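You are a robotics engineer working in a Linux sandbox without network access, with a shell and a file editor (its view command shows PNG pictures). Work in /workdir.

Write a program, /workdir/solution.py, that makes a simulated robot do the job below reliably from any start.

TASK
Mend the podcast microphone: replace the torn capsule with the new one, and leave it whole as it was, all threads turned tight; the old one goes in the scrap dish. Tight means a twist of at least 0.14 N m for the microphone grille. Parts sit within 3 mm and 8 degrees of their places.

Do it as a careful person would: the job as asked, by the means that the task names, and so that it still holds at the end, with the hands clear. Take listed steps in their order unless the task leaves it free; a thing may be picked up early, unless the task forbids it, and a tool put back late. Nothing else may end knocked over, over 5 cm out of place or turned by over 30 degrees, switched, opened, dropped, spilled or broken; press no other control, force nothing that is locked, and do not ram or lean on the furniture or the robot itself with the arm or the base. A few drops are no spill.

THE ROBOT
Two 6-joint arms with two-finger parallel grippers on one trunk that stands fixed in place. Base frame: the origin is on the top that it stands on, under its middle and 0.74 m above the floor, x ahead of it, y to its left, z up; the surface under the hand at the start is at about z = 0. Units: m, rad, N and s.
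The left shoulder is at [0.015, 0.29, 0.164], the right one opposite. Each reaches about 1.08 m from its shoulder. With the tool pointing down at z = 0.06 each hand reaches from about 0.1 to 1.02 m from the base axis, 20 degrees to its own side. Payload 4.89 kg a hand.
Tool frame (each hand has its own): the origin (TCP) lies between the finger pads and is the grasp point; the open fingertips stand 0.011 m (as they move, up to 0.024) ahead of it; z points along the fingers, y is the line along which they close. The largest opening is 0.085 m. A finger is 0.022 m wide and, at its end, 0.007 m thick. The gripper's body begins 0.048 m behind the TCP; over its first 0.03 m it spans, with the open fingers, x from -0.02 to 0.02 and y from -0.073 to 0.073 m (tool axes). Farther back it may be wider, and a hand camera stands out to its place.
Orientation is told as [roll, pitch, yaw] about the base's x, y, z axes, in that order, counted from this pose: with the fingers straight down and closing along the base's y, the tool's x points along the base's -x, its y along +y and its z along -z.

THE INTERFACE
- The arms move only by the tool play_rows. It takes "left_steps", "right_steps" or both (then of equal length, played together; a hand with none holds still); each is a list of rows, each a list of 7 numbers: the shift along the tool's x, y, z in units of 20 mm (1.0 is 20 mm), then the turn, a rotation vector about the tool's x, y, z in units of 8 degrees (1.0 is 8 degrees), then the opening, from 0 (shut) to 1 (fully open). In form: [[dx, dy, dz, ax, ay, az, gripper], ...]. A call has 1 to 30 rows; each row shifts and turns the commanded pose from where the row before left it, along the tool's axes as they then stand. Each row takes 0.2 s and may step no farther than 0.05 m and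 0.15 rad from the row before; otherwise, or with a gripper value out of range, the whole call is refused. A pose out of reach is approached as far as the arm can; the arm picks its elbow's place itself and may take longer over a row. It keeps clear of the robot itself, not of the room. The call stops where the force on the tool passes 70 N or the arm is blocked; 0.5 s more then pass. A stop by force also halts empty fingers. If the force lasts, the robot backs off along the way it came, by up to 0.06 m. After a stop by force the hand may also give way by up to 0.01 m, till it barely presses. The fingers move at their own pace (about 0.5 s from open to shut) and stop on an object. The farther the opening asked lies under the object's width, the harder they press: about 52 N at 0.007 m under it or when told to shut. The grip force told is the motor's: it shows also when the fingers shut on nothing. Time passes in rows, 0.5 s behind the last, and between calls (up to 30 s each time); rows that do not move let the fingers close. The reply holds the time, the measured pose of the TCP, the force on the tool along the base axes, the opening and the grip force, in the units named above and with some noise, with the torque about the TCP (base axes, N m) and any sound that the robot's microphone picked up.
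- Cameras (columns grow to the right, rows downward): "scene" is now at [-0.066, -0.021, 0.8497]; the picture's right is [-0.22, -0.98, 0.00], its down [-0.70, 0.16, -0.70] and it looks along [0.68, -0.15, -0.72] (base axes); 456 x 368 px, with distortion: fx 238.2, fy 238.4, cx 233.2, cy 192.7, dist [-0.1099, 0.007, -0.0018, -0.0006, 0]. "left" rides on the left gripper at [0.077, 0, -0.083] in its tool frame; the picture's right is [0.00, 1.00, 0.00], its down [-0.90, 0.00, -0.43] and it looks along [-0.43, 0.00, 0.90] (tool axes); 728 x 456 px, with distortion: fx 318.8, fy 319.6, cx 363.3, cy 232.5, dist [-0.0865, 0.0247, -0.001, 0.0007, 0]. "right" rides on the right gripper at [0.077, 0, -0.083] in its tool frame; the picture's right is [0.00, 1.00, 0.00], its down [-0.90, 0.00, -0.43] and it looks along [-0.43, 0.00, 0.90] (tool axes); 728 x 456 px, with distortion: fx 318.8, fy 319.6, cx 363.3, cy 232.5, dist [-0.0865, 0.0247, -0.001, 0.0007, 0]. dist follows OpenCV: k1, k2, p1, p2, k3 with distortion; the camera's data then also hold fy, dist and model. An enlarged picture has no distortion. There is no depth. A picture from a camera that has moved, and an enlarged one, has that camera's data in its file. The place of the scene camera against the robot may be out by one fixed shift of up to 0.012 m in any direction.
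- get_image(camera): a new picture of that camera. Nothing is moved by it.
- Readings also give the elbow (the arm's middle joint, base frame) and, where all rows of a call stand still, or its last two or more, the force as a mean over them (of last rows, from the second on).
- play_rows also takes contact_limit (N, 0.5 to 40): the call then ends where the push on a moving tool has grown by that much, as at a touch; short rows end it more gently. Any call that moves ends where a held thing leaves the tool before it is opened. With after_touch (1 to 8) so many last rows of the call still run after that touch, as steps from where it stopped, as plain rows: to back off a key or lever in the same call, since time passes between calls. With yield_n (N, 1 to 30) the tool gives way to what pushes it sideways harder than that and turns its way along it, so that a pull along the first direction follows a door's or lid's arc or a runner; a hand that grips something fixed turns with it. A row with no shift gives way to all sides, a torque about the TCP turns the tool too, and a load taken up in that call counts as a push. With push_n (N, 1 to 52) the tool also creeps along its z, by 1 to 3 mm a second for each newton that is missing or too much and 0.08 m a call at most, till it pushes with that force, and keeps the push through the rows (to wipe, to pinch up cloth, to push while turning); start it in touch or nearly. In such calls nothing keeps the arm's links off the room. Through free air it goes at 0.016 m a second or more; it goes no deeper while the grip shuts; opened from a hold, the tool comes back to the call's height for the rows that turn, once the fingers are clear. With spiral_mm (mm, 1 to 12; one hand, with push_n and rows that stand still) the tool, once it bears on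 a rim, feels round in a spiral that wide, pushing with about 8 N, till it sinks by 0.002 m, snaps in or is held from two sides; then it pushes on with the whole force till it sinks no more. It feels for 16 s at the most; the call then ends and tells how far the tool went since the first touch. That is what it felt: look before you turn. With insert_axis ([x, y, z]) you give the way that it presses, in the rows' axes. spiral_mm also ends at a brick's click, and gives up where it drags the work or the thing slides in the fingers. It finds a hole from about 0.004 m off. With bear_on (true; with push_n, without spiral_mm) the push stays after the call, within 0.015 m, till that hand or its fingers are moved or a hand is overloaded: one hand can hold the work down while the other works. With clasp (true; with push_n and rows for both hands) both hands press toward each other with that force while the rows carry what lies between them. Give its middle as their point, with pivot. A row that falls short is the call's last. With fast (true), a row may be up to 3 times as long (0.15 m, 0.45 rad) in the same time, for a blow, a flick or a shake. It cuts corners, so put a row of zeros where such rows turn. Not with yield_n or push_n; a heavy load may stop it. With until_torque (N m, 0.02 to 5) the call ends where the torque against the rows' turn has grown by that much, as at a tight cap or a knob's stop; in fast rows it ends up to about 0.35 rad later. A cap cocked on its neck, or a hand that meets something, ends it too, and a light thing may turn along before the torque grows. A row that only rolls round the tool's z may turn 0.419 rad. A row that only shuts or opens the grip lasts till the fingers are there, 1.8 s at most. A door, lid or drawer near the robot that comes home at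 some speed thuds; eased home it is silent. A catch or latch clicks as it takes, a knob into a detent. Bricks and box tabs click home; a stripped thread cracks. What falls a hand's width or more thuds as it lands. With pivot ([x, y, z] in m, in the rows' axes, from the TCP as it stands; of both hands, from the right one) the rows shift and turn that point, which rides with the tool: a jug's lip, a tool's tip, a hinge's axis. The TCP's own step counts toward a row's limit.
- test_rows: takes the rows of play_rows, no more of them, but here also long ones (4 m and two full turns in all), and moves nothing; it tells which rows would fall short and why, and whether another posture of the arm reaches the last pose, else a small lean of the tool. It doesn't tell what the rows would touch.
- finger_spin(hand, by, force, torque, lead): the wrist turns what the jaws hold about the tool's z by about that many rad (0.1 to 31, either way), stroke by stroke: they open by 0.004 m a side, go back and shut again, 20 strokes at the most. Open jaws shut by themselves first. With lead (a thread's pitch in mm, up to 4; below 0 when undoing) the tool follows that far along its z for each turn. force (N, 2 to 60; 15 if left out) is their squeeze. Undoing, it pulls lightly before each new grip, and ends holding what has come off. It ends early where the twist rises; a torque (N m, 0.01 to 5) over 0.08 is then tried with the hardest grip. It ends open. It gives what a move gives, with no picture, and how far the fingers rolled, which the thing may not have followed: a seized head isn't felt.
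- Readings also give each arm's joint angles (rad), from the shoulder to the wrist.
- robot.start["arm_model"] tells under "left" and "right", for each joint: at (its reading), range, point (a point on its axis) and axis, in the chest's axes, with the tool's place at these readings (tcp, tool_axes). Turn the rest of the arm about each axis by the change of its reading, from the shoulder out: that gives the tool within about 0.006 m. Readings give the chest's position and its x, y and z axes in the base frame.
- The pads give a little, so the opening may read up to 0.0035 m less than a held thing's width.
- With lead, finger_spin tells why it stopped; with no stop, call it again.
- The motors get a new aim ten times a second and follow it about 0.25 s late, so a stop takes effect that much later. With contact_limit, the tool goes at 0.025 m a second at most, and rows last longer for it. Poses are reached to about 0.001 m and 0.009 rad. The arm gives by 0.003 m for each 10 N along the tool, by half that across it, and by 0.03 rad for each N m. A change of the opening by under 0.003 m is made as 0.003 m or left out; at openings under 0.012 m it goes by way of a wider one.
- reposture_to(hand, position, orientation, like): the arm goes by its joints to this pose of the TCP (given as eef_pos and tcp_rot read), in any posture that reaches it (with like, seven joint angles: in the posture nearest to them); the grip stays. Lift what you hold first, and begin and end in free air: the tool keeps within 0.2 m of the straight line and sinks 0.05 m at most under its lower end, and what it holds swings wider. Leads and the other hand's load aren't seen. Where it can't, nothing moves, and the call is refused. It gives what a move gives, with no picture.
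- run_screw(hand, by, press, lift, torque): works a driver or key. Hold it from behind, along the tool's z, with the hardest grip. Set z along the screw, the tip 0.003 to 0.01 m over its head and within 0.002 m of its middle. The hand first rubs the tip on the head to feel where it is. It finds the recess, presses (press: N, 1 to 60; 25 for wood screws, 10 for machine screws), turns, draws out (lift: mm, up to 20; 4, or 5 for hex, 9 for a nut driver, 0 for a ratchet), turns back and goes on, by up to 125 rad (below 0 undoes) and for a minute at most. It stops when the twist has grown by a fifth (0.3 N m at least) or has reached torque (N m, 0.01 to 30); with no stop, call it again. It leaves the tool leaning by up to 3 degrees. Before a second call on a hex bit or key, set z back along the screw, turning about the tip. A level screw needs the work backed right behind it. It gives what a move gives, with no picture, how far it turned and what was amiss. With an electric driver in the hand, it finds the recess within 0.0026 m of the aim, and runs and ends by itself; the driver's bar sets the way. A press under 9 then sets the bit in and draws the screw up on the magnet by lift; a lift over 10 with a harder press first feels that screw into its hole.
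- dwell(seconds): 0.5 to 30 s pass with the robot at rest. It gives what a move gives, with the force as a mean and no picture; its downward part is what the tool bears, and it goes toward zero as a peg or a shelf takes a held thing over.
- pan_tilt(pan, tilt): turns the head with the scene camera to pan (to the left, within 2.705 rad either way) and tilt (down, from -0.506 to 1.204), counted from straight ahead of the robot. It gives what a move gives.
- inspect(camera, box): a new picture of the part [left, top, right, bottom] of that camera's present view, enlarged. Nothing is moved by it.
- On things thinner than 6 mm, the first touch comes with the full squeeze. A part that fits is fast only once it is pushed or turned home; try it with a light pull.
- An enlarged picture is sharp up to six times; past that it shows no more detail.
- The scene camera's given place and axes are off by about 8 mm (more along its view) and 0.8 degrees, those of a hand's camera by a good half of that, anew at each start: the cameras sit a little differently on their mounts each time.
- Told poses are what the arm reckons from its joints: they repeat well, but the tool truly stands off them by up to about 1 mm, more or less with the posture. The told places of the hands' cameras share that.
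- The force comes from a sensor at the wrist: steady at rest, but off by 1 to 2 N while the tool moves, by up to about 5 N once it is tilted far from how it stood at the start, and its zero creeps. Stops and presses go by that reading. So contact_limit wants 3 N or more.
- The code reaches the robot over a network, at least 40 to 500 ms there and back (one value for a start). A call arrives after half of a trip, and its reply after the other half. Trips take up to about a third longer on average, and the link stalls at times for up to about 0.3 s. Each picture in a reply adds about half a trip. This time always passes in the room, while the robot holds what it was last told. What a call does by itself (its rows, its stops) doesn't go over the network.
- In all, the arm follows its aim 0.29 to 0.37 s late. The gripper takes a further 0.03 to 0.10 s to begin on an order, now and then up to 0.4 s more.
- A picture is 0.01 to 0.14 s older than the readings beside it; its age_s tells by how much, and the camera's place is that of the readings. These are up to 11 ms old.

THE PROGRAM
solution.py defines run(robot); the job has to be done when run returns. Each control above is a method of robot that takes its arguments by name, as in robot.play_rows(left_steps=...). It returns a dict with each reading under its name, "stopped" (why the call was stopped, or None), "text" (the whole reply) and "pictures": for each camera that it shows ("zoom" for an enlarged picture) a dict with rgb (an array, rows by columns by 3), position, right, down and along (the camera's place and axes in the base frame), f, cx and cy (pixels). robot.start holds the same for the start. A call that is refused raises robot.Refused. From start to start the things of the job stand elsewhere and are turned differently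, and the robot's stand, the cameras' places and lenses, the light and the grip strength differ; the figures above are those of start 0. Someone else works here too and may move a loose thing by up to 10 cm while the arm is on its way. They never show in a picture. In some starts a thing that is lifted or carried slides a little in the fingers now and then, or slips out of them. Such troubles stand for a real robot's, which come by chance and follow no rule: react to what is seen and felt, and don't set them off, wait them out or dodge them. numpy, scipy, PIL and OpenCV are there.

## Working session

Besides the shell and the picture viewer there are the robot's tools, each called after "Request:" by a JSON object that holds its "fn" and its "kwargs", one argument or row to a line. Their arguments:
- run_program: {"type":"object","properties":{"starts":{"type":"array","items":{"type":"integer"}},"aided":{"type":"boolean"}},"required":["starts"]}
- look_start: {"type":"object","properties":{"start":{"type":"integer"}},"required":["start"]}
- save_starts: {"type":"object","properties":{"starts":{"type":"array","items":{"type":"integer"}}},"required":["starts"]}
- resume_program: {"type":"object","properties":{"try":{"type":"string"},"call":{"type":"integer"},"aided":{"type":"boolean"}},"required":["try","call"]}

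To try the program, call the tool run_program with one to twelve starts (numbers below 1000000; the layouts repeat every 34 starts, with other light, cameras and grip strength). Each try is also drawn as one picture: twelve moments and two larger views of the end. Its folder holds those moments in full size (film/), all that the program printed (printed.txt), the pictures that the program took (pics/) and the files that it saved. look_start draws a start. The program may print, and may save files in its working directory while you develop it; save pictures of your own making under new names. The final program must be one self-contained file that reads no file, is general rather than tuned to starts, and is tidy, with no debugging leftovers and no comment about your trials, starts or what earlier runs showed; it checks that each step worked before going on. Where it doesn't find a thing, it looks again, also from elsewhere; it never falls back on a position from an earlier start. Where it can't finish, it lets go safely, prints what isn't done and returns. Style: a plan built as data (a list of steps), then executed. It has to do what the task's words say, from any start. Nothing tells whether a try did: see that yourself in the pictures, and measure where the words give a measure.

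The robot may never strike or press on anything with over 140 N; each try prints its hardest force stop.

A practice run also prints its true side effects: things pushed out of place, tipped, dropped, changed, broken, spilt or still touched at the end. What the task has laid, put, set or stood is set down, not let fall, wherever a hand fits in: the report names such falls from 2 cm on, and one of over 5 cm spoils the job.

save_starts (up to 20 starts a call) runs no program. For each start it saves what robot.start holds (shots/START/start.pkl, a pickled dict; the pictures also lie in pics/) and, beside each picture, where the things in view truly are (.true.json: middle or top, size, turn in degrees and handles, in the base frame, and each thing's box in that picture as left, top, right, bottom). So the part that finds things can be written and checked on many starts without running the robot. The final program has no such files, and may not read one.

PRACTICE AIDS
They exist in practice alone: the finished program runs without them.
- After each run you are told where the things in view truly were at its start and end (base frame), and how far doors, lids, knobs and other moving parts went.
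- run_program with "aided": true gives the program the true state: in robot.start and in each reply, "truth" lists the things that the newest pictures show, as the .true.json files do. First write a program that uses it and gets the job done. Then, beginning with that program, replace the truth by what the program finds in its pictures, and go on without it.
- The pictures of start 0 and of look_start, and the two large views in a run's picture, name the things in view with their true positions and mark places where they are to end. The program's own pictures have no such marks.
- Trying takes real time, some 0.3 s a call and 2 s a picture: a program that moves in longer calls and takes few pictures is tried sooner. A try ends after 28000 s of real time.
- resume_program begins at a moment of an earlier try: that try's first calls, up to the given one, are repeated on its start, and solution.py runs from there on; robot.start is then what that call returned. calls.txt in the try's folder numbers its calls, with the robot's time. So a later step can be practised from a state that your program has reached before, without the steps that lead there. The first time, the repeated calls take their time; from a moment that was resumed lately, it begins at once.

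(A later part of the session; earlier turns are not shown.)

```bash
cd /workdir && cat src/00_head.py src/10_vision.py
```

```text
"""Mend the podcast microphone: strip it, swap its capsule and build it up again.

The right hand does the work. The left hand watches from the side and holds the
microphone down when something has to be pulled off it. Things are found by
matching their outlines to the edges in the pictures of the hand cameras.
Lengths are in m, except in the drawings of shapes, which are in mm.
"""
import copy
import itertools
from collections import namedtuple
from contextlib import suppress

import cv2
import numpy as np
from scipy.spatial.transform import Rotation

MM, DEG = 1e-3, np.pi / 180
AHEAD, LEFT, UP = np.eye(3)
FLAT = AHEAD + LEFT
STRAIGHT = [0 * UP]                              # as a list of turns to try
WORKPLACE = 0.55, 0.0                            # the search begins here, well within both arms' reach

SKIN = 0.3 * MM                                  # depth from which a solid hides what lies in it
SIGHT_STEPS = np.r_[np.geomspace(0.006, 0.5, 30), np.linspace(0.52, 0.92, 18)]   # along a line of sight
END_ON = 0.3                                     # an edge that looks shorter than this share of it is left out
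FAINT_EDGE = 0.015                               # slope of the log brightness that counts as half an edge
PIXEL_DOUBT = 3.0                                # spread of one edge point's position

# A way to compare outlines: blur of the picture, slope of half an edge, pixels between points and between trials
Focus = namedtuple('Focus', 'blur slope spacing step')
ROUGH, EVEN, SHARP = Focus(2, FAINT_EDGE, 6, 2.5), Focus(1, FAINT_EDGE, 4, 2), Focus(0.5, 0.12, 3, 1)
NEAR, FAR = (10, 6, 4, 2.5, 2.5), (24, 16, 10, 6, 4, 2.5, 2.5)   # reach of the edge search, round by round


class Setback(Exception):
    """A step went wrong; it may be tried again."""


def spin(vector):
    return Rotation.from_rotvec(vector).as_matrix()


def pointing(yaw=0.0, lean=0.0):
    """Tool axes with the fingers down, turned by yaw and leant so that they point toward that side."""
    return spin(yaw * UP) @ spin(-lean * LEFT) @ np.diag([-1.0, 1.0, -1.0])


def heading(axes):
    """The yaw of a frame whose y axis is about level."""
    return np.arctan2(-axes[0, 1], axes[1, 1])


def wrapped(angle):
    return (angle + np.pi) % (2 * np.pi) - np.pi


def aligned(axes, way):
    """These axes, with z brought into this direction by the smallest turn."""
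    return Rotation.align_vectors(way, axes[:, 2])[0].as_matrix() @ axes


def turns_about(axis, degrees):
    return [angle * DEG * axis for angle in degrees]


def apart(a, b):
    """Distance in the level."""
    return np.linalg.norm((a - b)[..., :2], axis=-1)


def grid(spans, step):
    """Middles of the cells, at most a step wide, that fill a box of these half widths."""
    spans = np.asarray(spans, float)
    counts = np.maximum(np.ceil(2 * spans / step), 1).astype(int)
    cells = np.indices(counts).reshape(3, -1).T
    return ((cells + 0.5) / counts * 2 - 1) * spans, spans / counts


# ---------------------------------------------------------------- shapes

class Lathe:
    """A solid of revolution. The profile lists (radius, height, whether a line shows there) from the foot up."""

    def __init__(self, *profile):
        rows = np.array(profile, float)
        self.r, self.z, self.crease = rows[:, 0] * MM, rows[:, 1] * MM, rows[:, 2] > 0

    def depth(self, points):
        """How deep the points lie in the solid; outside it, that is less than zero."""
        height = points[..., 2]
        ends = np.minimum(height - self.z[0], self.z[-1] - height)
        return np.minimum(ends, np.interp(height, self.z, self.r) - apart(points, 0))

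    def edges(self, eye, spacing):
        """Points and directions of the creases, and of the outline as seen from the eye."""
        r, z = np.r_[0, self.r, 0], np.r_[self.z[0], self.z, self.z[-1]]
        out, up = np.diff(z), -np.diff(r)
        points, directions = [], []
        for i in range(1, len(r) - 1):
            angle = np.linspace(0, 2 * np.pi, int(2 * np.pi * r[i] / spacing) + 8, endpoint=False)
            radial = np.c_[np.cos(angle), np.sin(angle), 0 * angle]
            below, above = (out[k] * (radial @ eye - r[i]) + up[k] * (eye[2] - z[i]) > 0 for k in (i - 1, i))
            seen = below | above if self.crease[i - 1] else below != above
            points.append(r[i] * radial[seen] + z[i] * UP)
            directions.append(np.cross(UP, radial[seen]))
            cosine = (r[i] - up[i] * (eye[2] - z[i]) / max(out[i], 1e-9)) / np.hypot(*eye[:2])
            if out[i] > 0 and abs(cosine) < 1:
                for angle in np.arctan2(eye[1], eye[0]) + np.array([1, -1]) * np.arccos(cosine):
                    radial = np.array([np.cos(angle), np.sin(angle), 0])
                    line = segment(r[i] * radial + z[i] * UP, r[i + 1] * radial + z[i + 1] * UP, spacing)
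                    points.append(line[0])
                    directions.append(line[1])
        return np.vstack(points), np.vstack(directions)


class Block:
    """A box between two corners; a flat one is just a drawn rectangle."""

    def __init__(self, low, high):
        self.low, self.high = np.array(low) * MM, np.array(high) * MM

    def depth(self, points):
        return np.minimum(points - self.low, self.high - points).min(-1)

    def edges(self, eye, spacing):
        corners = np.unique(list(itertools.product(*zip(self.low, self.high))), axis=0)
        lines = [segment(a, b, spacing) for a, b in itertools.combinations(corners, 2) if (a != b).sum() == 1]
        return np.vstack([line[0] for line in lines]), np.vstack([line[1] for line in lines])


class Raised:
    """A solid that stands at some height in its body, and may be turned or squashed there."""

    def __init__(self, solid, height, axes=np.eye(3)):
        self.solid, self.shift, self.axes, self.back = solid, height * UP, axes, np.linalg.inv(axes)

    def depth(self, points):
        return self.solid.depth((points - self.shift) @ self.back.T)

    def edges(self, eye, spacing):
        points, directions = self.solid.edges((eye - self.shift) @ self.back.T, spacing)
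        return points @ self.axes.T + self.shift, directions @ self.axes.T


def segment(a, b, spacing):
    length = np.linalg.norm(b - a)
    count = int(length / spacing + 0.5)
    share = (np.arange(count)[:, None] + 0.5) / max(count, 1)
    return a + share * (b - a), np.tile((b - a) / length, (count, 1))


class Body:
    """Solids with a common pose. One without solids stands for the error in a camera's told pose."""

    def __init__(self, solids=(), position=(0, 0, 0), axes=np.eye(3), radius=0.0, height=0.0):
        self.solids, self.position, self.axes = list(solids), np.array(position, float), axes
        self.radius, self.height = radius, height

    @property
    def middle(self):
        return self.position + self.height / 2 * self.axes[:, 2]

    @property
    def tilt(self):
        return np.arccos(np.clip(self.axes[2, 2], -1, 1))

    def place(self, middle, axes):
        self.position, self.axes = middle - self.height / 2 * axes[:, 2], axes

    def nudged(self, step):
        return self.position + step[:3], spin(step[3:]) @ self.axes

    def depth(self, points):
        local = (points - self.position) @ self.axes
        return np.max([solid.depth(local) for solid in self.solids], axis=0)


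# ---------------------------------------------------------------- seeing

class View:
    """An undistorted picture in which the outlines of bodies are sought."""

    def __init__(self, picture, mount, screens=()):
        self.rgb, self.mount, self.screens = picture['rgb'], mount, list(screens)
        self.origin = np.array(picture['position'])
        self.axes = np.array([picture['right'], picture['down'], picture['along']])
        self.f, self.middle = picture['f'], np.array([picture['cx'], picture['cy']])
        self.size = np.array(self.rgb.shape[1::-1])
        self.tones = np.log(cv2.GaussianBlur(self.rgb.astype(np.float32), (0, 0), 0.9) + 15)
        self.grains = {}

    @property
    def eye(self):
        return self.origin - self.mount.position @ self.mount.axes @ self.axes

    def project(self, points, mount=None):
        shift, turn = mount or (self.mount.position, self.mount.axes)
        q = (points - self.origin) @ (turn @ self.axes).T + shift
        return self.f * q[..., :2] / np.maximum(q[..., 2:], 1e-3) + self.middle

    def shows(self, pixels, margin=2):
        return ((pixels > margin) & (pixels < self.size - 1 - margin)).all(-1)

    def pixel(self, point):
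        """The length that one pixel covers at this point."""
        return np.linalg.norm(point - self.eye) / self.f

    def bare(self):
        """The same picture, with nothing known to be in the way."""
        view = copy.copy(self)
        view.screens = []
        return view

    def hidden(self, points, screens):
        rays = points[:, None] + (self.eye - points)[:, None] * SIGHT_STEPS[:, None]
        return np.any([each.depth(rays).max(1) > SKIN for each in screens], axis=0)

    def faces(self, body):
        """Whether most of the body is in the picture and nothing else is in the way."""
        points = body.middle + grid((body.radius, body.radius, body.height / 2), body.radius / 2)[0] @ body.axes.T
        return np.mean(self.shows(self.project(points)) & ~self.hidden(points, set(self.screens) - {body})) > 0.7

    def outline(self, body, spacing=4):
        """The body's unhidden edge points in its own frame, with the edges' normals in the picture."""
        eye = (self.eye - body.position) @ body.axes
        parts = [solid.edges(eye, spacing * self.pixel(body.middle)) for solid in body.solids]
        local, along = (np.vstack(each) for each in zip(*parts))
        points = local @ body.axes.T + body.position
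        tangents = (self.project(points + 1e-4 * along @ body.axes.T) - self.project(points)) / 1e-4
        lengths = np.linalg.norm(tangents, axis=1)
        seen = (lengths * self.pixel(body.middle) > END_ON) & ~self.hidden(points, {body, *self.screens})
        return local[seen], tangents[seen, ::-1] * [1, -1] / lengths[seen, None]

    def grain(self, focus):
        """Per pixel the doubled angle of the edge there, as a vector that is long only at clear edges."""
        if focus not in self.grains:
            gx, gy = (cv2.Sobel(self.tones, cv2.CV_32F, *order, scale=1 / 8) for order in ((1, 0), (0, 1)))
            xx, yy, xy = (cv2.GaussianBlur(m.sum(2), (0, 0), focus.blur) for m in (gx * gx, gy * gy, gx * gy))
            self.grains[focus] = np.dstack([xx - yy, 2 * xy]) / (xx + yy + focus.slope ** 2)[..., None]
        return self.grains[focus]

    def agreement(self, body, shifts=np.zeros((1, 3)), focus=EVEN):
        """How well the picture's edges follow the body's (1 at best), for each shift of the body."""
        local, normals = self.outline(body, focus.spacing)
        pixels = self.project(local @ body.axes.T + body.position + shifts[:, None])
        shown = self.shows(pixels)
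        u, v = np.where(shown[..., None], pixels + 0.5, 0).astype(int).transpose(2, 0, 1)
        doubled = np.c_[normals[:, 0] ** 2 - normals[:, 1] ** 2, 2 * normals[:, 0] * normals[:, 1]]
        votes = (self.grain(focus)[v, u] * doubled).sum(-1) * shown
        return votes.sum(1) / (np.maximum(shown.sum(1), 0.4 * len(local)) + 40 / focus.spacing)

    def nearest_edges(self, pixels, normals, reach):
        """Signed distance along each normal to the clearest edge within reach, and how clear that is."""
        steps = np.arange(-reach - 1, reach + 1.1, 0.5)
        across = pixels[:, None] + steps[:, None] * normals[:, None]
        tangents = (normals[:, ::-1] * [1, -1])[:, None]
        strips = [(across + k * tangents).astype(np.float32) for k in (-2, -1, 0, 1, 2)]
        tones = np.mean([cv2.remap(self.tones, strip, None, cv2.INTER_LINEAR) for strip in strips], axis=0)
        slope = np.linalg.norm(tones[:, 2:] - tones[:, :-2], axis=2)
        before, at, after, steps = slope[:, :-2], slope[:, 1:-1], slope[:, 2:], steps[2:-2]
        merit = ((at > before) & (at >= after)) * np.sqrt(at) * np.exp(-(steps / reach) ** 2)
        best = np.arange(len(pixels)), merit.argmax(1)
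        before, at, after = before[best], at[best], after[best]
        offset = steps[best[1]] + 0.25 * (after - before) / np.maximum(2 * at - before - after, 1e-6)
        return offset, (merit[best] > 0) * at ** 2 / (at ** 2 + FAINT_EDGE ** 2)


def search(views, body, spans, turns=STRAIGHT, focus=ROUGH, allowed=None, toll=0.0):
    """Shift the body within the spans, and turn it about its middle by one of the turns, to where it agrees best.

    A turn has to gain more agreement than the toll for each of its radians.
    """
    middle, axes, pixel = body.middle, body.axes, views[0].pixel
    best = -1.0, body.position, axes
    tiles, half_tile = grid(spans, 90 * pixel(middle))
    for centre in middle + tiles:
        shifts = grid(half_tile, focus.step * pixel(centre))[0]
        shifts = shifts[allowed(centre + shifts)] if allowed else shifts
        for turn in turns if len(shifts) and views[0].shows(views[0].project(centre), -200) else []:
            body.place(centre, spin(turn) @ axes)
            scores = np.mean([view.agreement(body, shifts, focus) for view in views], axis=0)
            score = scores.max() - toll * np.linalg.norm(turn)
            if score > best[0]:
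                best = score, body.position + shifts[scores.argmax()], body.axes
    _, body.position, body.axes = best


def fit(views, bodies, freedom, reaches=NEAR):
    """Move the bodies and mounts named in freedom (spread of shift and turn) till the outlines match."""
    free = list(freedom)
    spread = np.array([freedom[each] for each in free], float)
    loose = spread > 0
    moved = np.zeros(loose.sum())

    def poses(step):
        steps = np.zeros(spread.shape)
        steps[loose] = step * spread[loose]
        return {each: each.nudged(row) for each, row in zip(free, steps)}

    for reach in reaches:
        marks = []
        for view, body in itertools.product(views, bodies):
            local, normals = view.outline(body)
            pixels = view.project(local @ body.axes.T + body.position)
            shown = view.shows(pixels, reach + 3)
            if shown.any():
                offset, weight = view.nearest_edges(pixels[shown], normals[shown], reach)
                target = (pixels[shown] * normals[shown]).sum(1) + offset
                marks.append((view, body, local[shown], normals[shown], target, weight))
        if not marks:
            return

        def misses(step):
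            pose, rows = poses(step), []
            for view, body, local, normals, target, _ in marks:
                position, axes = pose.get(body, (body.position, body.axes))
                pixels = view.project(local @ axes.T + position, pose.get(view.mount))
                rows.append((pixels * normals).sum(1) - target)
            return np.concatenate(rows)

        step, unit = np.zeros(len(moved)), np.eye(len(moved))
        miss = misses(step)
        slopes = np.array([misses(1e-3 * row) - miss for row in unit]).T / 1e-3
        clear = np.concatenate([mark[-1] for mark in marks])
        for _ in range(8):
            weighted = slopes.T * clear / (1 + ((miss + slopes @ step) / (0.3 * reach)) ** 2) ** 2 / PIXEL_DOUBT ** 2
            step = -np.linalg.solve(weighted @ slopes + unit, weighted @ miss + moved)
        moved += step
        for each, (position, axes) in poses(step).items():
            each.position, each.axes = position, axes
```

```bash
cd /workdir && cat src/20_things.py src/30_arm.py
```

```text
# ---------------------------------------------------------------- the things of the job

MAT = 0.010            # height of the mat that everything stands on
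HOLDER_SEAT = 0.013    # of the new capsule's foot over its holder's
DISH_FLOOR = 0.014
PITCH = 0.001          # of the grille's thread
SLIDE = 0.04           # room for a load to slide in the fingers
LEFT_BAY = 0.15        # the place in the row of parked parts where the hand has room to swing

# A fallen part is laid with its top to the left; then the hand swings it up from the one lean to the other.
# The same swing lays down a part that stands on its head.
SWING_YAW, SWING_FROM, SWING_TO = -90 * DEG, 35 * DEG, -40 * DEG
SWING_HUB, SWING_REACH = np.array([0.015, -0.49, 0]), 0.765      # a circle outside which that would stretch the arm

# Where a thing is
ASTRAY = 'not known'
DOWN = 'on the mat'
HELD = 'in the fingers'
TAKEN = 'in the fingers, but not fit to be put on'
AMISS = 'in the fingers, but it is not clear how'
ON = 'somehow on the microphone'
FITTED = 'home on the microphone'
SCRAPPED = 'in the dish'

MAT_SHAPE = [Block((-165, -378, 0), (165, 378, 0))]
MIC_SHAPE = [
    Lathe((65, 0, 1), (65, 9.1, 1), (64, 11.5, 0), (11, 11.6, 0), (10.6, 23.8, 0), (16.3, 29.2, 1), (23.7, 42.6, 1),
          (23.7, 103, 1), (23.7, 109.8, 1), (20, 110, 1), (20, 118, 1), (16, 118.2, 1), (16, 127, 0), (14.8, 128, 0)),
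    Block((-2.7, -6.2, 128), (2.7, 6.2, 128)),
]
CAPSULE_SHAPE = [
    Raised(Lathe((12.3, -6, 1), (14.3, -4, 0), (14.3, 4, 0), (12.3, 6, 1)), 28.5 * MM, spin(90 * DEG * LEFT)),
    Block((-5.7, -9.7, 8.8), (5.7, 9.7, 15.3)),
    Block((-2.3, -5.7, 0.6), (2.3, 5.7, 8.8)),
]
SCREEN_SHAPE = [Lathe((18.9, 0, 1), (18.9, 4.7, 1), (18.9, 46.9, 0), (17, 50, 1))]
GRILLE_SHAPE = [Lathe((23.7, 0, 1), (23.7, 14.3, 1), (23.7, 60, 0), (21, 66, 1))]
FOAM_SHAPE = [Lathe((28.6, 0, 1), (30, 4, 0), (30, 52, 0), (29.4, 55.2, 0), (27.3, 59.4, 0), (22.3, 63.2, 0),
                    (18.4, 64, 0))]
DISH_SHAPE = [Block((-39.5, -54.5, 2), (39.5, 54.5, 22))]
HOLDER_SHAPE = [Block((-16, -20, 0), (16, 20, 22))]

# seat: of its foot over the microphone's; hold: of the grasped point over its foot; ahead: of that point before
# the TCP; opening and squeeze: of the fingers; yaw: of the hand that takes it off; lean: of the hand that fits it;
# bay: how far to the left it is parked
CAPSULE = dict(shape=CAPSULE_SHAPE, radius=0.0145, height=0.043, plain=0.38, seat=0.119, hold=0.0285, ahead=0.011,
               opening=0.044, squeeze=0.0, keyed=True)
PARTS = {
    'torn capsule': CAPSULE,
    'new capsule': dict(CAPSULE, lean=30 * DEG),
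    'pop screen': dict(shape=SCREEN_SHAPE, radius=0.019, height=0.050, seat=0.118, hold=0.038,
                       opening=0.056, squeeze=0.034, bay=LEFT_BAY),
    'grille': dict(shape=GRILLE_SHAPE, radius=0.024, height=0.066, seat=0.110, hold=0.044,
                   opening=0.062, squeeze=0.042, bay=0.0),
    'foam': dict(shape=FOAM_SHAPE, radius=0.030, height=0.064, seat=0.122, hold=0.031,
                 opening=0.076, squeeze=0.0563, yaw=90 * DEG, bay=-0.105, soft=True),
}


class Thing(Body):
    """A body of the scene. It counts as seen where its outline agrees with a picture better than plain."""

    def __init__(self, name, shape, radius, height, plain=0.5, turns=STRAIGHT):
        super().__init__(shape, (*WORKPLACE, MAT), radius=radius, height=height)
        self.name, self.plain, self.turns, self.state = name, plain, turns, ASTRAY

    @property
    def lying(self):
        return self.tilt > 45 * DEG

    @property
    def top(self):
        return self.middle[2] + self.rise(self.axes)

    @property
    def spread(self):
        """The radius of the room that it takes on the mat."""
        return np.hypot(self.radius, self.lying * self.height / 2)

    def rise(self, axes):
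        """How high the middle is over the lowest point when the thing has these axes."""
        return abs(axes[2, 2]) * self.height / 2 + apart(axes[:, 2], 0) * self.radius

    def stances(self):
        """The ways to rest on the mat, each as the height of the middle, the axes and the turns to try."""
        return [(MAT + self.height / 2, spin(heading(self.axes) * UP), self.turns)]


class Part(Thing):
    """Something that goes on the microphone, with the way to hold it."""

    def __init__(self, name, shape, seat, hold, opening, squeeze, ahead=0.0, yaw=0.0, lean=0.0, bay=0.0,
                 keyed=False, soft=False, **looks):
        super().__init__(name, shape, **looks)
        self.shape, self.keyed, self.soft = shape, keyed, soft
        self.seat, self.hold, self.ahead, self.bay = seat, hold, ahead, bay
        self.opening, self.squeeze, self.yaw, self.lean = opening, squeeze, yaw, lean
        self.play = min(self.height - hold - ahead + 0.018, SLIDE)       # how far it can slide and still be held
        self.rest = None

    def squash(self, way, width):
        """A soft part gets no wider than this in the given direction."""
        way, dent = way @ self.axes, max(1 - width / (2 * self.radius), 0) * self.soft
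        self.solids = [Raised(solid, 0, np.eye(3) - dent * np.outer(way, way)) for solid in self.shape]

    def stances(self):
        lying = MAT + (0.006 if self.keyed else self.radius), spin(90 * DEG * LEFT), turns_about(UP, range(0, 360, 15))
        return [lying] if self.keyed else [(MAT + self.height / 2, np.eye(3), STRAIGHT), lying]

    def grips(self):
        """The tool axes with which it can be taken from the mat, the better ones first."""
        if not self.lying:
            yaws = [heading(self.axes)] if self.keyed else DEG * np.array(sorted(range(-90, 91, 15), key=abs))
            return [pointing(yaw, self.lean) for yaw in yaws]
        in_reach = apart(self.middle, SWING_HUB) < SWING_REACH
        if self.tilt > 135 * DEG:
            first = SWING_YAW if in_reach else -SWING_YAW
            return [pointing(first + turn * DEG, SWING_FROM) for turn in (0, 30, -30, 60, -60, 90, 180)]
        axis = self.axes[:, 2]
        yaw = np.arctan2(-axis[1], -axis[0])
        across = [pointing(yaw), pointing(yaw + np.pi)]
        if self.keyed:
            return across
        ready = in_reach and abs(yaw - SWING_YAW) < 30 * DEG
        rolled = [spin(roll) @ axes for roll in turns_about(axis, (0, -20, 20)) for axes in across]
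        return [pointing(yaw, SWING_FROM)] * bool(ready) + rolled

    def grasp_point(self, axes):
        """Where the TCP of a tool with these axes has to be."""
        point = self.position + self.hold * self.axes[:, 2]
        return point - (max(MAT + 0.024 - point[2], 0.012) if self.lying else self.ahead) * axes[:, 2]


class Microphone(Thing):
    """The microphone with the parts that are known to sit on it."""

    def __init__(self, stack):
        super().__init__('microphone', MIC_SHAPE, radius=0.065, height=0.128)
        self.dress(stack)

    def dress(self, stack):
        self.stack = stack
        self.solids = MIC_SHAPE + [Raised(solid, part.seat) for part in stack for solid in part.solids]
        self.height = max([0.128] + [part.seat + part.height for part in stack])

    def strip(self, part):
        """From now on the part is a body of its own."""
        if part in self.stack:
            self.dress([each for each in self.stack if each is not part])
            part.position, part.axes = self.seat_of(part), self.axes

    def seat_of(self, part):
        return self.position + part.seat * UP

    def at(self, x=0.0, y=0.0, z=0.0):
        """The point so far ahead and to the left of the axis, at height z."""
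        return self.position * FLAT + (x, y, z)


# ---------------------------------------------------------------- moving

FULL_OPENING = 0.085
ROW_SHIFT, ROW_TURN = 0.020, 8 * DEG      # the units of a row
GIVE = 0.6 * MM                           # of the arm, for each newton on the tool
PALM = Block((-22, -75, -150), (22, 75, -40))
CAMERA = Block((55, -30, -110), (100, 30, -65))


def fingers(width):
    inner = width / 2 / MM - 1
    return [Block((-12, y, -50), (12, y + 18, 22)) for y in (inner, -inner - 18)] + \
           [Block((-16, y, -50), (16, y + 34, -12)) for y in (inner + 6, -inner - 40)]


def clearance(position, axes, opening, things):
    """How close a hand in this pose comes to the things, counted up to 15 mm."""
    hull = np.vstack([block.edges(None, 0.01)[0] for block in (PALM, CAMERA, *fingers(opening))])
    return min([0.015] + [-thing.depth(position + hull @ axes.T).max() for thing in things])


class Arm:
    """One arm, moved by poses in the base frame, with its gripper and camera."""

    def __init__(self, robot, side, readings):
        self.robot, self.side, self.readings = robot, side, readings
        self.aim = self.position, self.axes
        self.opening = min(self.width, FULL_OPENING)
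        self.load = self.load_pose = None
        self.zero_push = self.zero_twist = 0.0
        self.mount = Body()
        self.lens = robot.start['pictures'][side]
        self.lens_place = (self.lens['position'] - self.position) @ self.axes
        self.lens_axes = np.array([self.lens[name] for name in ('right', 'down', 'along')]) @ self.axes

    def read(self, name):
        return np.array(self.readings[f'{self.side}_{name}'])

    @property
    def position(self):
        return self.read('eef_pos')

    @property
    def axes(self):
        return Rotation.from_euler('xyz', self.read('tcp_rot')).as_matrix() @ pointing()

    @property
    def width(self):
        return float(self.read('gripper_width'))

    @property
    def push(self):
        """The upward force on the tool, after a call that ended at rest."""
        name = 'mean force' if f'{self.side}_mean force' in self.readings else 'contact_force'
        return self.read(name)[2] - self.zero_push

    @property
    def twist(self):
        return self.read('torque')[2] - self.zero_twist

    def gripping(self):
        """Whether the fingers press on something. A light grip may take a second or third reading to show."""
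        for _ in range(2):
            if self.read('gripper_force') <= 0.4:
                self.play([], rest=1)
        return self.read('gripper_force') > 0.4 and self.width > 0.008

    def wrist(self, axes):
        """How far the wrist is rolled from the middle of its range when the tool has these axes."""
        return wrapped(heading(axes) - self.read('joint angles')[0])

    def gripper(self):
        """Fingers and palm, as far as they hide things."""
        return Body([PALM, *fingers(self.width)], self.position, self.axes)

    def picture(self, point=None, radius=None):
        """An undistorted picture of a ball round the point, or of all that the camera sees."""
        size = np.array(self.lens['rgb'].shape[1::-1])
        box = [0, 0, *size]
        if point is not None:
            x, y, depth = self.lens_axes @ ((point - self.position) @ self.axes - self.lens_place)
            ray = np.array([x, y]) / max(depth, 0.03)
            middle = self.lens['f'] * ray / (1 - self.lens['dist'][0] * ray @ ray) + (self.lens['cx'], self.lens['cy'])
            half = size / 2 * min(2 * self.lens['f'] * radius / max(depth, 0.03) / size[1], 1)
            middle = np.clip(middle, half, size - half)
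            box = [*(middle - half), *(middle + half)]
        return self.robot.inspect(camera=self.side, box=[int(edge) for edge in box])['pictures']['zoom']

    def play(self, poses, rest=0, **options):
        """Run through the poses and rest for some rows. Returns why the arm stopped early, if it did."""
        poses = [*poses] + [poses[-1] if poses else self.aim] * rest
        for first in range(0, len(poses), 30):
            chain = [self.aim] + poses[first:first + 30]
            rows = [np.r_[(b - a) @ a_axes / ROW_SHIFT, Rotation.from_matrix(a_axes.T @ b_axes).as_rotvec() / ROW_TURN,
                          self.opening / FULL_OPENING].round(6).tolist()
                    for (a, a_axes), (b, b_axes) in zip(chain, chain[1:])]
            reply = self.robot.play_rows(**{f'{self.side}_steps': rows}, **options)
            self.readings.update(reply)
            self.aim = (self.position, self.axes) if reply['stopped'] else chain[-1]
            if self.load:
                self.load.position = self.position + self.axes @ self.load_pose[0]
                self.load.axes = self.axes @ self.load_pose[1]
            if reply['stopped']:
                return reply['stopped']
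        return None

    def line(self, position, axes, step):
        """Poses on the straight way to this one, along which the wrist stays in its range."""
        start, start_axes = self.aim
        turn = self.wrist(axes) - self.wrist(start_axes)
        lean = Rotation.from_matrix(spin(-turn * UP) @ axes @ start_axes.T).as_rotvec()
        rows = max(np.linalg.norm(position - start) / step, (abs(turn) + np.linalg.norm(lean)) / 0.145, 1)
        return [(start + share * (position - start), spin(share * turn * UP) @ spin(share * lean) @ start_axes)
                for share in np.linspace(0, 1, int(np.ceil(rows - 1e-6)) + 1)[1:]]

    def move(self, position=None, axes=None, step=0.04, rest=0, **options):
        """Go straight to a pose. Returns why the arm stopped short of it, if it did."""
        position = self.aim[0] if position is None else position
        axes = self.aim[1] if axes is None else axes
        for _ in range(4):
            stop = self.play(self.line(position, axes, step), rest, **options)
            if self.load and not self.gripping():
                raise Setback(f'the {self.load.name} has left the fingers')
            if not stop or 'left the tool' not in stop:
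                break
        return stop

    def shift(self, height, **options):
        return self.move(self.aim[0] + height * UP, **options)

    def go(self, position=None, axes=None, **options):
        """Move through free air."""
        if self.move(position, axes, **options):
            raise Setback(f'the {self.side} hand met something on its way')

    def settle(self, position, axes=None, **options):
        """Go to a pose, come to rest and take out what the readings show to be missing."""
        axes = self.aim[1] if axes is None else axes
        self.go(position, axes, rest=1, **options)
        missing = np.linalg.norm(self.position - position)
        if missing > 0.02:
            self.aim = self.position, self.axes
            raise Setback(f'the {self.side} hand cannot reach its place')
        if missing > 0.5 * MM or Rotation.from_matrix(self.axes @ axes.T).magnitude() > 0.006:
            self.aim = self.position, self.axes
            self.go(position, axes, rest=1)

    def roll(self, angle, pitch=0.0, step=0.4, **options):
        """Roll the downward hand to the left, and follow a thread of this pitch."""
        position, axes = self.aim
        angles = np.linspace(0, angle, int(abs(angle) / step) + 2)[1:]
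        return self.play([(position - each / (2 * np.pi) * pitch * axes[:, 2], axes @ spin(-each * UP))
                          for each in angles], **options)

    def roll_to(self, wrist, **options):
        return self.roll(wrist - self.wrist(self.aim[1]), **options)

    def tare(self):
        self.play([], rest=2)
        self.zero_push += self.push
        self.zero_twist += self.twist

    def strain(self, height):
        """Aim that much higher and tell the upward force on the tool."""
        self.shift(height, rest=2)
        return self.push

    def relax(self):
        """Take the strain off the tool."""
        self.strain(GIVE * self.push)

    def finds_fast(self, pull):
        """Whether what the fingers grip withstands this pull. If not, it stays a little lifted."""
        height = self.position[2]
        for _ in range(12):
            if self.strain(1.2 * MM) < -pull:
                self.relax()
                return True
            if self.position[2] > height + 0.004:
                break
        return False

    def lower(self, foot, limit):
        """Lower the load till it touches or its foot is just under this height. Tells how far over it it stayed."""
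        for _ in range(4):
            height = self.load.position[2]
            self.shift(foot - 0.004 - height, step=0.005, contact_limit=limit)
            if not foot + 0.005 < self.load.position[2] < height - 0.001:
                break
        return self.load.position[2] - foot

    def wiggle(self, force):
        """Press the load down while twisting it a little to and fro."""
        twists = turns_about(UP, (0, 0, 2, 4, 2, 0, -2, -4, -2, 0))
        self.play([self.pose_for(self.load.position, spin(twist) @ self.load.axes) for twist in twists], rest=3,
                  push_n=force, insert_axis=(-UP @ self.axes).round(4).tolist())
        self.aim = self.position - GIVE * self.push * UP, self.axes

    def grip(self, opening):
        self.opening = opening
        self.play([], rest=1)

    def take(self, part, state):
        """From now on the part rides with the tool as it stands."""
        self.load, part.state = part, state
        self.load_pose = (part.position - self.position) @ self.axes, self.axes.T @ part.axes
        part.squash(self.axes[:, 1], self.width)

    def leave(self, state):
        """The load rides with the tool no longer."""
        self.load.solids, self.load.state, self.load = self.load.shape, state, None

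    def pose_for(self, position, axes):
        """The tool's pose that gives its load this one."""
        tool = axes @ self.load_pose[1].T
        return position - tool @ self.load_pose[0], tool

    def righted(self):
        """The axes of the load when it is upright and the hand faces ahead."""
        axes = aligned(self.load.axes, UP)
        return spin(-heading(axes @ self.load_pose[1].T) * UP) @ axes

    def resting(self):
        """The axes that the load is set down with, and the bay for that: upright, swung or laid ready for a swing."""
        toward_camera, _, along_fingers = self.load_pose[1][:, 2]
        if along_fingers < -0.8:
            return spin(self.load.yaw * UP) @ self.righted(), self.load.bay
        if abs(along_fingers) > 0.3:
            return pointing(SWING_YAW, SWING_TO) @ self.load_pose[1], LEFT_BAY
        return pointing(np.sign(toward_camera) * SWING_YAW) @ self.load_pose[1], LEFT_BAY
```

```bash
cd /workdir && cat src/40_bench.py
```

```text
# ---------------------------------------------------------------- keeping track of things

ON_A_LEVEL = (5 * MM, 5 * MM, 0, 0, 0, 0.1)                       # spreads of shift and turn in a fit
SLIDING = (5 * MM, 5 * MM, 0, 0, 0, 0)
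TURNING = (2 * MM, 2 * MM, 0, 0, 0, 0.5)
PROPPED = (5 * MM, 5 * MM, 5 * MM, 0.2, 0.2, 0.2)
UNCALIBRATED = (4 * MM, 4 * MM, 4 * MM, 0.008, 0.008, 0.008)
DRIFTING = (1 * MM, 1 * MM, 0, 0, 0, 0)
TILTS = [turn for axis in (AHEAD, LEFT) for turn in turns_about(axis, (-30, -15, 15, 30))]
LOOKOUT = 0.34                                                    # height from which the mat is searched
LOOKOUTS = [(-0.08, 0, 0), (-0.08, -0.12, 0), (-0.08, 0.12, 0), (-0.02, 0, 0), (-0.18, 0, 0.06)]   # x, y, verge
WATCHING = pointing(-90 * DEG, 55 * DEG)                          # gives the helper's camera a level view
STAND_BY = np.array([0.64, 0.35, 0.43])                           # the helper waits high up, ahead of its shoulder


class Bench:
    """The two arms, and what they know about the things."""

    def __init__(self, robot):
        readings = dict(robot.start)
        self.hand, self.helper = Arm(robot, 'right', readings), Arm(robot, 'left', readings)
        self.things = {name: Part(name, **data) for name, data in PARTS.items()}
        self.mic = Microphone([self.things[name] for name in ('torn capsule', 'pop screen', 'grille', 'foam')])
        for part in self.mic.stack:
            part.state = ON
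        self.dish = Thing('dish', DISH_SHAPE, radius=0.068, height=0.022, turns=turns_about(UP, range(0, 180, 15)))
        self.holder = Thing('holder', HOLDER_SHAPE, radius=0.025, height=0.022, plain=0.33)
        self.things.update({thing.name: thing for thing in (self.mic, self.dish, self.holder)})
        self.mat = None
        self.steadying = False

    def standing(self, *but):
        return [thing for thing in self.things.values() if thing.state == DOWN and thing not in but]

    def view(self, arm, point=None, radius=None):
        solid = [thing for thing in self.things.values()
                 if thing.state != ASTRAY and thing is not self.dish and thing not in self.mic.stack]
        return View(arm.picture(point, radius), arm.mount, [self.hand.gripper(), self.helper.gripper(), *solid])

    # room

    def trace_mat(self, view):
        mat = Body(MAT_SHAPE, self.mic.position)
        search([view], mat, (0.15, 0.3, 0))
        fit([view], [mat], {mat: ON_A_LEVEL})
        if view.agreement(mat)[0] < 0.5:
            raise Setback('the mat is not to be seen')
        self.mat = mat

    def inland(self, points):
        """How far these places are within the mat's border."""
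        return (MAT_SHAPE[0].high - abs((points - self.mat.position) @ self.mat.axes))[:, :2].min(1) if self.mat else 1

    def room(self, points, *but):
        """How far these places are from the things on the mat."""
        gaps = [apart(points, thing.middle) - thing.spread for thing in self.standing(*but)]
        return np.min([np.ones(len(points)), *gaps], axis=0)

    def free_spot(self, part, bay):
        spots = self.mic.position + grid((0.25, 0.25, 0), 0.01)[0]
        spots = spots[apart(spots, SWING_HUB) < SWING_REACH - 0.01]
        cramped = np.maximum(part.radius + 0.045 - np.minimum(self.room(spots, part), self.inland(spots)), 0)
        return spots[np.argmin(apart(spots, self.mic.at(-0.14, bay)) + 10 * cramped)]

    # ways

    def safe_height(self):
        """The lowest height at which the hand and its load pass over the microphone."""
        load = self.hand.load
        hang = self.hand.position[2] - load.middle[2] + load.rise(load.axes) if load else 0.01
        tops = [thing.top for thing in self.things.values() if thing.state in (ON, DOWN)]
        return max(tops, default=0.2) + hang + SLIDE

    def travel(self, position, axes):
        """Take the hand up, across and down to a pose."""
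        hand = self.hand
        if apart(position, hand.aim[0]) > 0.02:
            height = max(self.safe_height(), position[2])
            if hand.aim[0][2] < height - 0.005:
                hand.go(hand.aim[0] * FLAT + height * UP, step=0.03)
            if position[2] < height - 0.005:
                hand.go(position * FLAT + height * UP, axes, step=0.03)
        hand.settle(position, axes, step=0.03)

    def hover(self, point, axes):
        self.travel(point * FLAT + self.safe_height() * UP, axes)

    def set_down(self, foot, axes):
        """Feel the way down with the load, toward this pose. It touches earlier if it has slid in the fingers."""
        hand = self.hand
        self.travel(*hand.pose_for(foot + 0.07 * UP, axes))
        if hand.lower(foot[2], 3) > SLIDE:
            raise Setback(f'something is in the way of the {hand.load.name}')

    def watch(self):
        """The helper looks at the top of the microphone from the left."""
        place = self.mic.at(0, 0.25, 0.165) - WATCHING @ self.helper.lens_place
        if np.linalg.norm(place - self.helper.aim[0]) > 0.012:
            self.helper.opening = FULL_OPENING
            self.helper.go(place, WATCHING, rest=1)

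    def stand_by(self):
        if np.linalg.norm(STAND_BY - self.helper.aim[0]) > 0.05:
            self.helper.go(STAND_BY, pointing(-90 * DEG))

    def make_way(self, point):
        if point[1] > self.mic.position[1] + 0.03:
            self.stand_by()

    def steady(self):
        """The helper grips the microphone's body and presses it down."""
        helper, body = self.helper, self.mic.at(z=0.08)
        axes = max((pointing(yaw * DEG, 55 * DEG) for yaw in (-80, -65, -95, -50, -110, -125)),
                   key=lambda axes: clearance(body, axes, 0.07, self.standing(self.mic)))
        place = body - 0.005 * axes[:, 2] * FLAT
        self.watch()
        helper.opening = 0.07
        helper.go(place - 0.07 * axes[:, 2], axes)
        self.steadying = True
        helper.go(place, step=0.005, contact_limit=10)
        helper.grip(0.0)
        if abs(helper.width - 0.047) > 0.005:
            raise Setback('the helper has missed the microphone')
        helper.shift(-0.002)

    def let_go(self):
        if self.steadying:
            helper, self.steadying = self.helper, False
            helper.grip(0.075)
            helper.go(helper.aim[0] - 0.07 * helper.aim[1][:, 2])
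            self.watch()

    # looking

    def confirm(self, view, thing, span=0.012, turns=STRAIGHT):
        """Whether the thing shows close to its last place. If so, its pose is brought up to date."""
        before = thing.position, thing.axes
        search([view], thing, span * FLAT, turns)
        fit([view], [thing], {thing: ON_A_LEVEL})
        if view.agreement(thing)[0] > thing.plain:
            return True
        thing.position, thing.axes = before
        return False

    def discover(self, view, thing, spans, verge=0.0):
        """Whether the thing is within the spans round its last place, and on the mat or a verge round it."""
        before, middle, found = (thing.position, thing.axes), thing.middle, []

        def possible(points):
            free = self.room(points, thing, self.mic if isinstance(thing, Part) else thing) > 0.005
            in_sight = view.shows(view.project(points), 20) & ~view.hidden(points, set(view.screens) - {thing})
            return free & in_sight & (self.inland(points) > -verge)

        for height, axes, turns in thing.stances():
            thing.place(middle * FLAT + height * UP, axes)
            search([view.bare()], thing, spans, turns, EVEN, possible)
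            fit([view], [thing], {thing: ON_A_LEVEL})
            found += self.examine(thing) if view.faces(thing) else []
        score, *pose = max(found, key=lambda each: each[0], default=[0])
        thing.position, thing.axes = pose if score > thing.plain + 0.1 else before
        return score > thing.plain + 0.1

    def examine(self, thing):
        """Take a close look at a rough match and yield scored poses; a part may be end for end, or propped up."""
        middle, axes = thing.middle, thing.axes
        view = self.view(self.hand, middle, thing.radius + thing.height / 2)
        ends, ways = [axes], [(STRAIGHT, ON_A_LEVEL, 0.0)]
        if isinstance(thing, Part):
            ends.append(axes @ spin(np.pi * AHEAD))
            ways.append((TILTS, PROPPED, 0.1))
        for axes, (tilts, freedom, toll) in itertools.product(ends, ways):
            thing.place(middle, axes)
            search([view], thing, 0.01 * FLAT, tilts)
            fit([view], [thing], {thing: freedom})
            if view.faces(thing) and abs(thing.middle[2] - thing.rise(thing.axes) - MAT) < 0.016:
                yield view.agreement(thing)[0] - toll, thing.position, thing.axes

    @staticmethod
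    def bearing(view, thing, key):
        """Take the thing's turn from its key, the solids that are not round."""
        view.screens = [each for each in view.screens if each is not thing]
        body = Body(key, thing.position, thing.axes, height=2 * thing.height)
        search([view], body, 0.002 * FLAT, turns_about(UP, range(-60, 61, 4)), SHARP)
        fit([view], [body], {body: TURNING}, NEAR[2:])
        thing.axes = body.axes

    def review(self):
        """Follow the larger loose things that should be in sight but have been moved."""
        view = self.view(self.hand)
        for thing in self.standing(self.holder):
            if thing.radius > 0.015 and view.faces(thing) and not self.confirm(view, thing):
                self.discover(view, thing, 0.12 * FLAT)

    def find(self, thing):
        """Search the whole mat, from one lookout after the other. Returns the view that shows the thing."""
        self.stand_by()
        for x, y, verge in LOOKOUTS:
            self.travel(self.mic.at(x, y, LOOKOUT), pointing())
            view = self.view(self.hand)
            if (thing.state == DOWN and self.confirm(view, thing)) or self.discover(view, thing, (0.3, 0.45, 0), verge):
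                thing.state = DOWN
                return view
        raise Setback(f'the {thing.name} is not to be seen')

    def sight_mic(self, axes):
        """Hover over the microphone and measure its place and its turn afresh."""
        mic = self.mic
        for _ in range(4):
            place = mic.position
            self.hover(place, axes)
            view = self.view(self.hand, mic.at(z=0.115), 0.075)
            if not self.confirm(view, mic):
                self.find(mic)
            elif apart(place, mic.position) < 0.005:
                break
        else:
            raise Setback('the microphone does not stay in its place')
        if all(part.keyed for part in mic.stack):
            self.bearing(self.view(self.hand, mic.at(z=mic.top - 0.012), 0.04), mic, mic.solids[1:])

    def measure(self, part, slack):
        """Both cameras measure a part over the microphone, within slack of its height. Tells how well it shows."""
        mic, before = self.mic, (part.position, part.axes)
        point = (part.position + mic.at(z=mic.top)) / 2 + 0.01 * UP
        own, side = (self.view(arm, point, part.radius + 0.03 + slack) for arm in (self.hand, self.helper))
        fit([own], [mic], {mic: SLIDING})
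        if own.agreement(mic)[0] < mic.plain:
            raise Setback('the microphone is not in its place')
        fit([side], [mic], {side.mount: DRIFTING})
        search([own, side], part, (0.006, 0.002, slack))
        fit([own], [part], {part: (0, 3 * MM, 3 * MM, 3 * DEG * part.keyed, 0, 0)}, NEAR[1:])
        search([side], part, (0.008, 0, 0.002), turns_about(LEFT, range(-24, 25, 3)), SHARP, toll=0.4)
        score = (own.agreement(part)[0] + side.agreement(part)[0]) / 2
        if score < 0.3:
            part.position, part.axes = before
        if self.hand.load is part:
            self.hand.take(part, part.state)
        return score

    def calibrate(self):
        """The microphone, seen from above and from three sides, shows how the cameras sit on their mounts."""
        hand, mic = self.hand, self.mic
        place, views, places = mic.position, [], []
        hand.mount, self.helper.mount = Body(), Body()
        for height, yaw in ((0.33, 0), (0.25, -120), (0.25, 120), (0.25, 0)):
            hand.settle(mic.at(z=height), hand.aim[1])
            hand.roll(yaw * DEG - heading(hand.aim[1]), rest=1)
            views.append(self.view(hand, mic.at(z=0.12), 0.08))
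            search(views[-1:], mic, 0.025 * FLAT)
            places.append(mic.position)
            mic.position = place
        mic.position = np.mean(places[1:], axis=0)
        hand.mount.position = views[-1].axes @ (places[-1] - mic.position)
        fit(views, [mic], {mic: SLIDING, hand.mount: UNCALIBRATED}, FAR)
        self.watch()
        views.append(self.view(self.helper, mic.at(z=0.11), 0.105))
        place = mic.position
        search(views[-1:], mic, (0.02, 0, 0.02))
        self.helper.mount.position, mic.position = views[-1].axes @ (mic.position - place), place
        fit(views[-1:], [mic], {self.helper.mount: UNCALIBRATED})
        if min(view.agreement(mic)[0] for view in views) < mic.plain:
            raise Setback('the views of the microphone do not agree')
```

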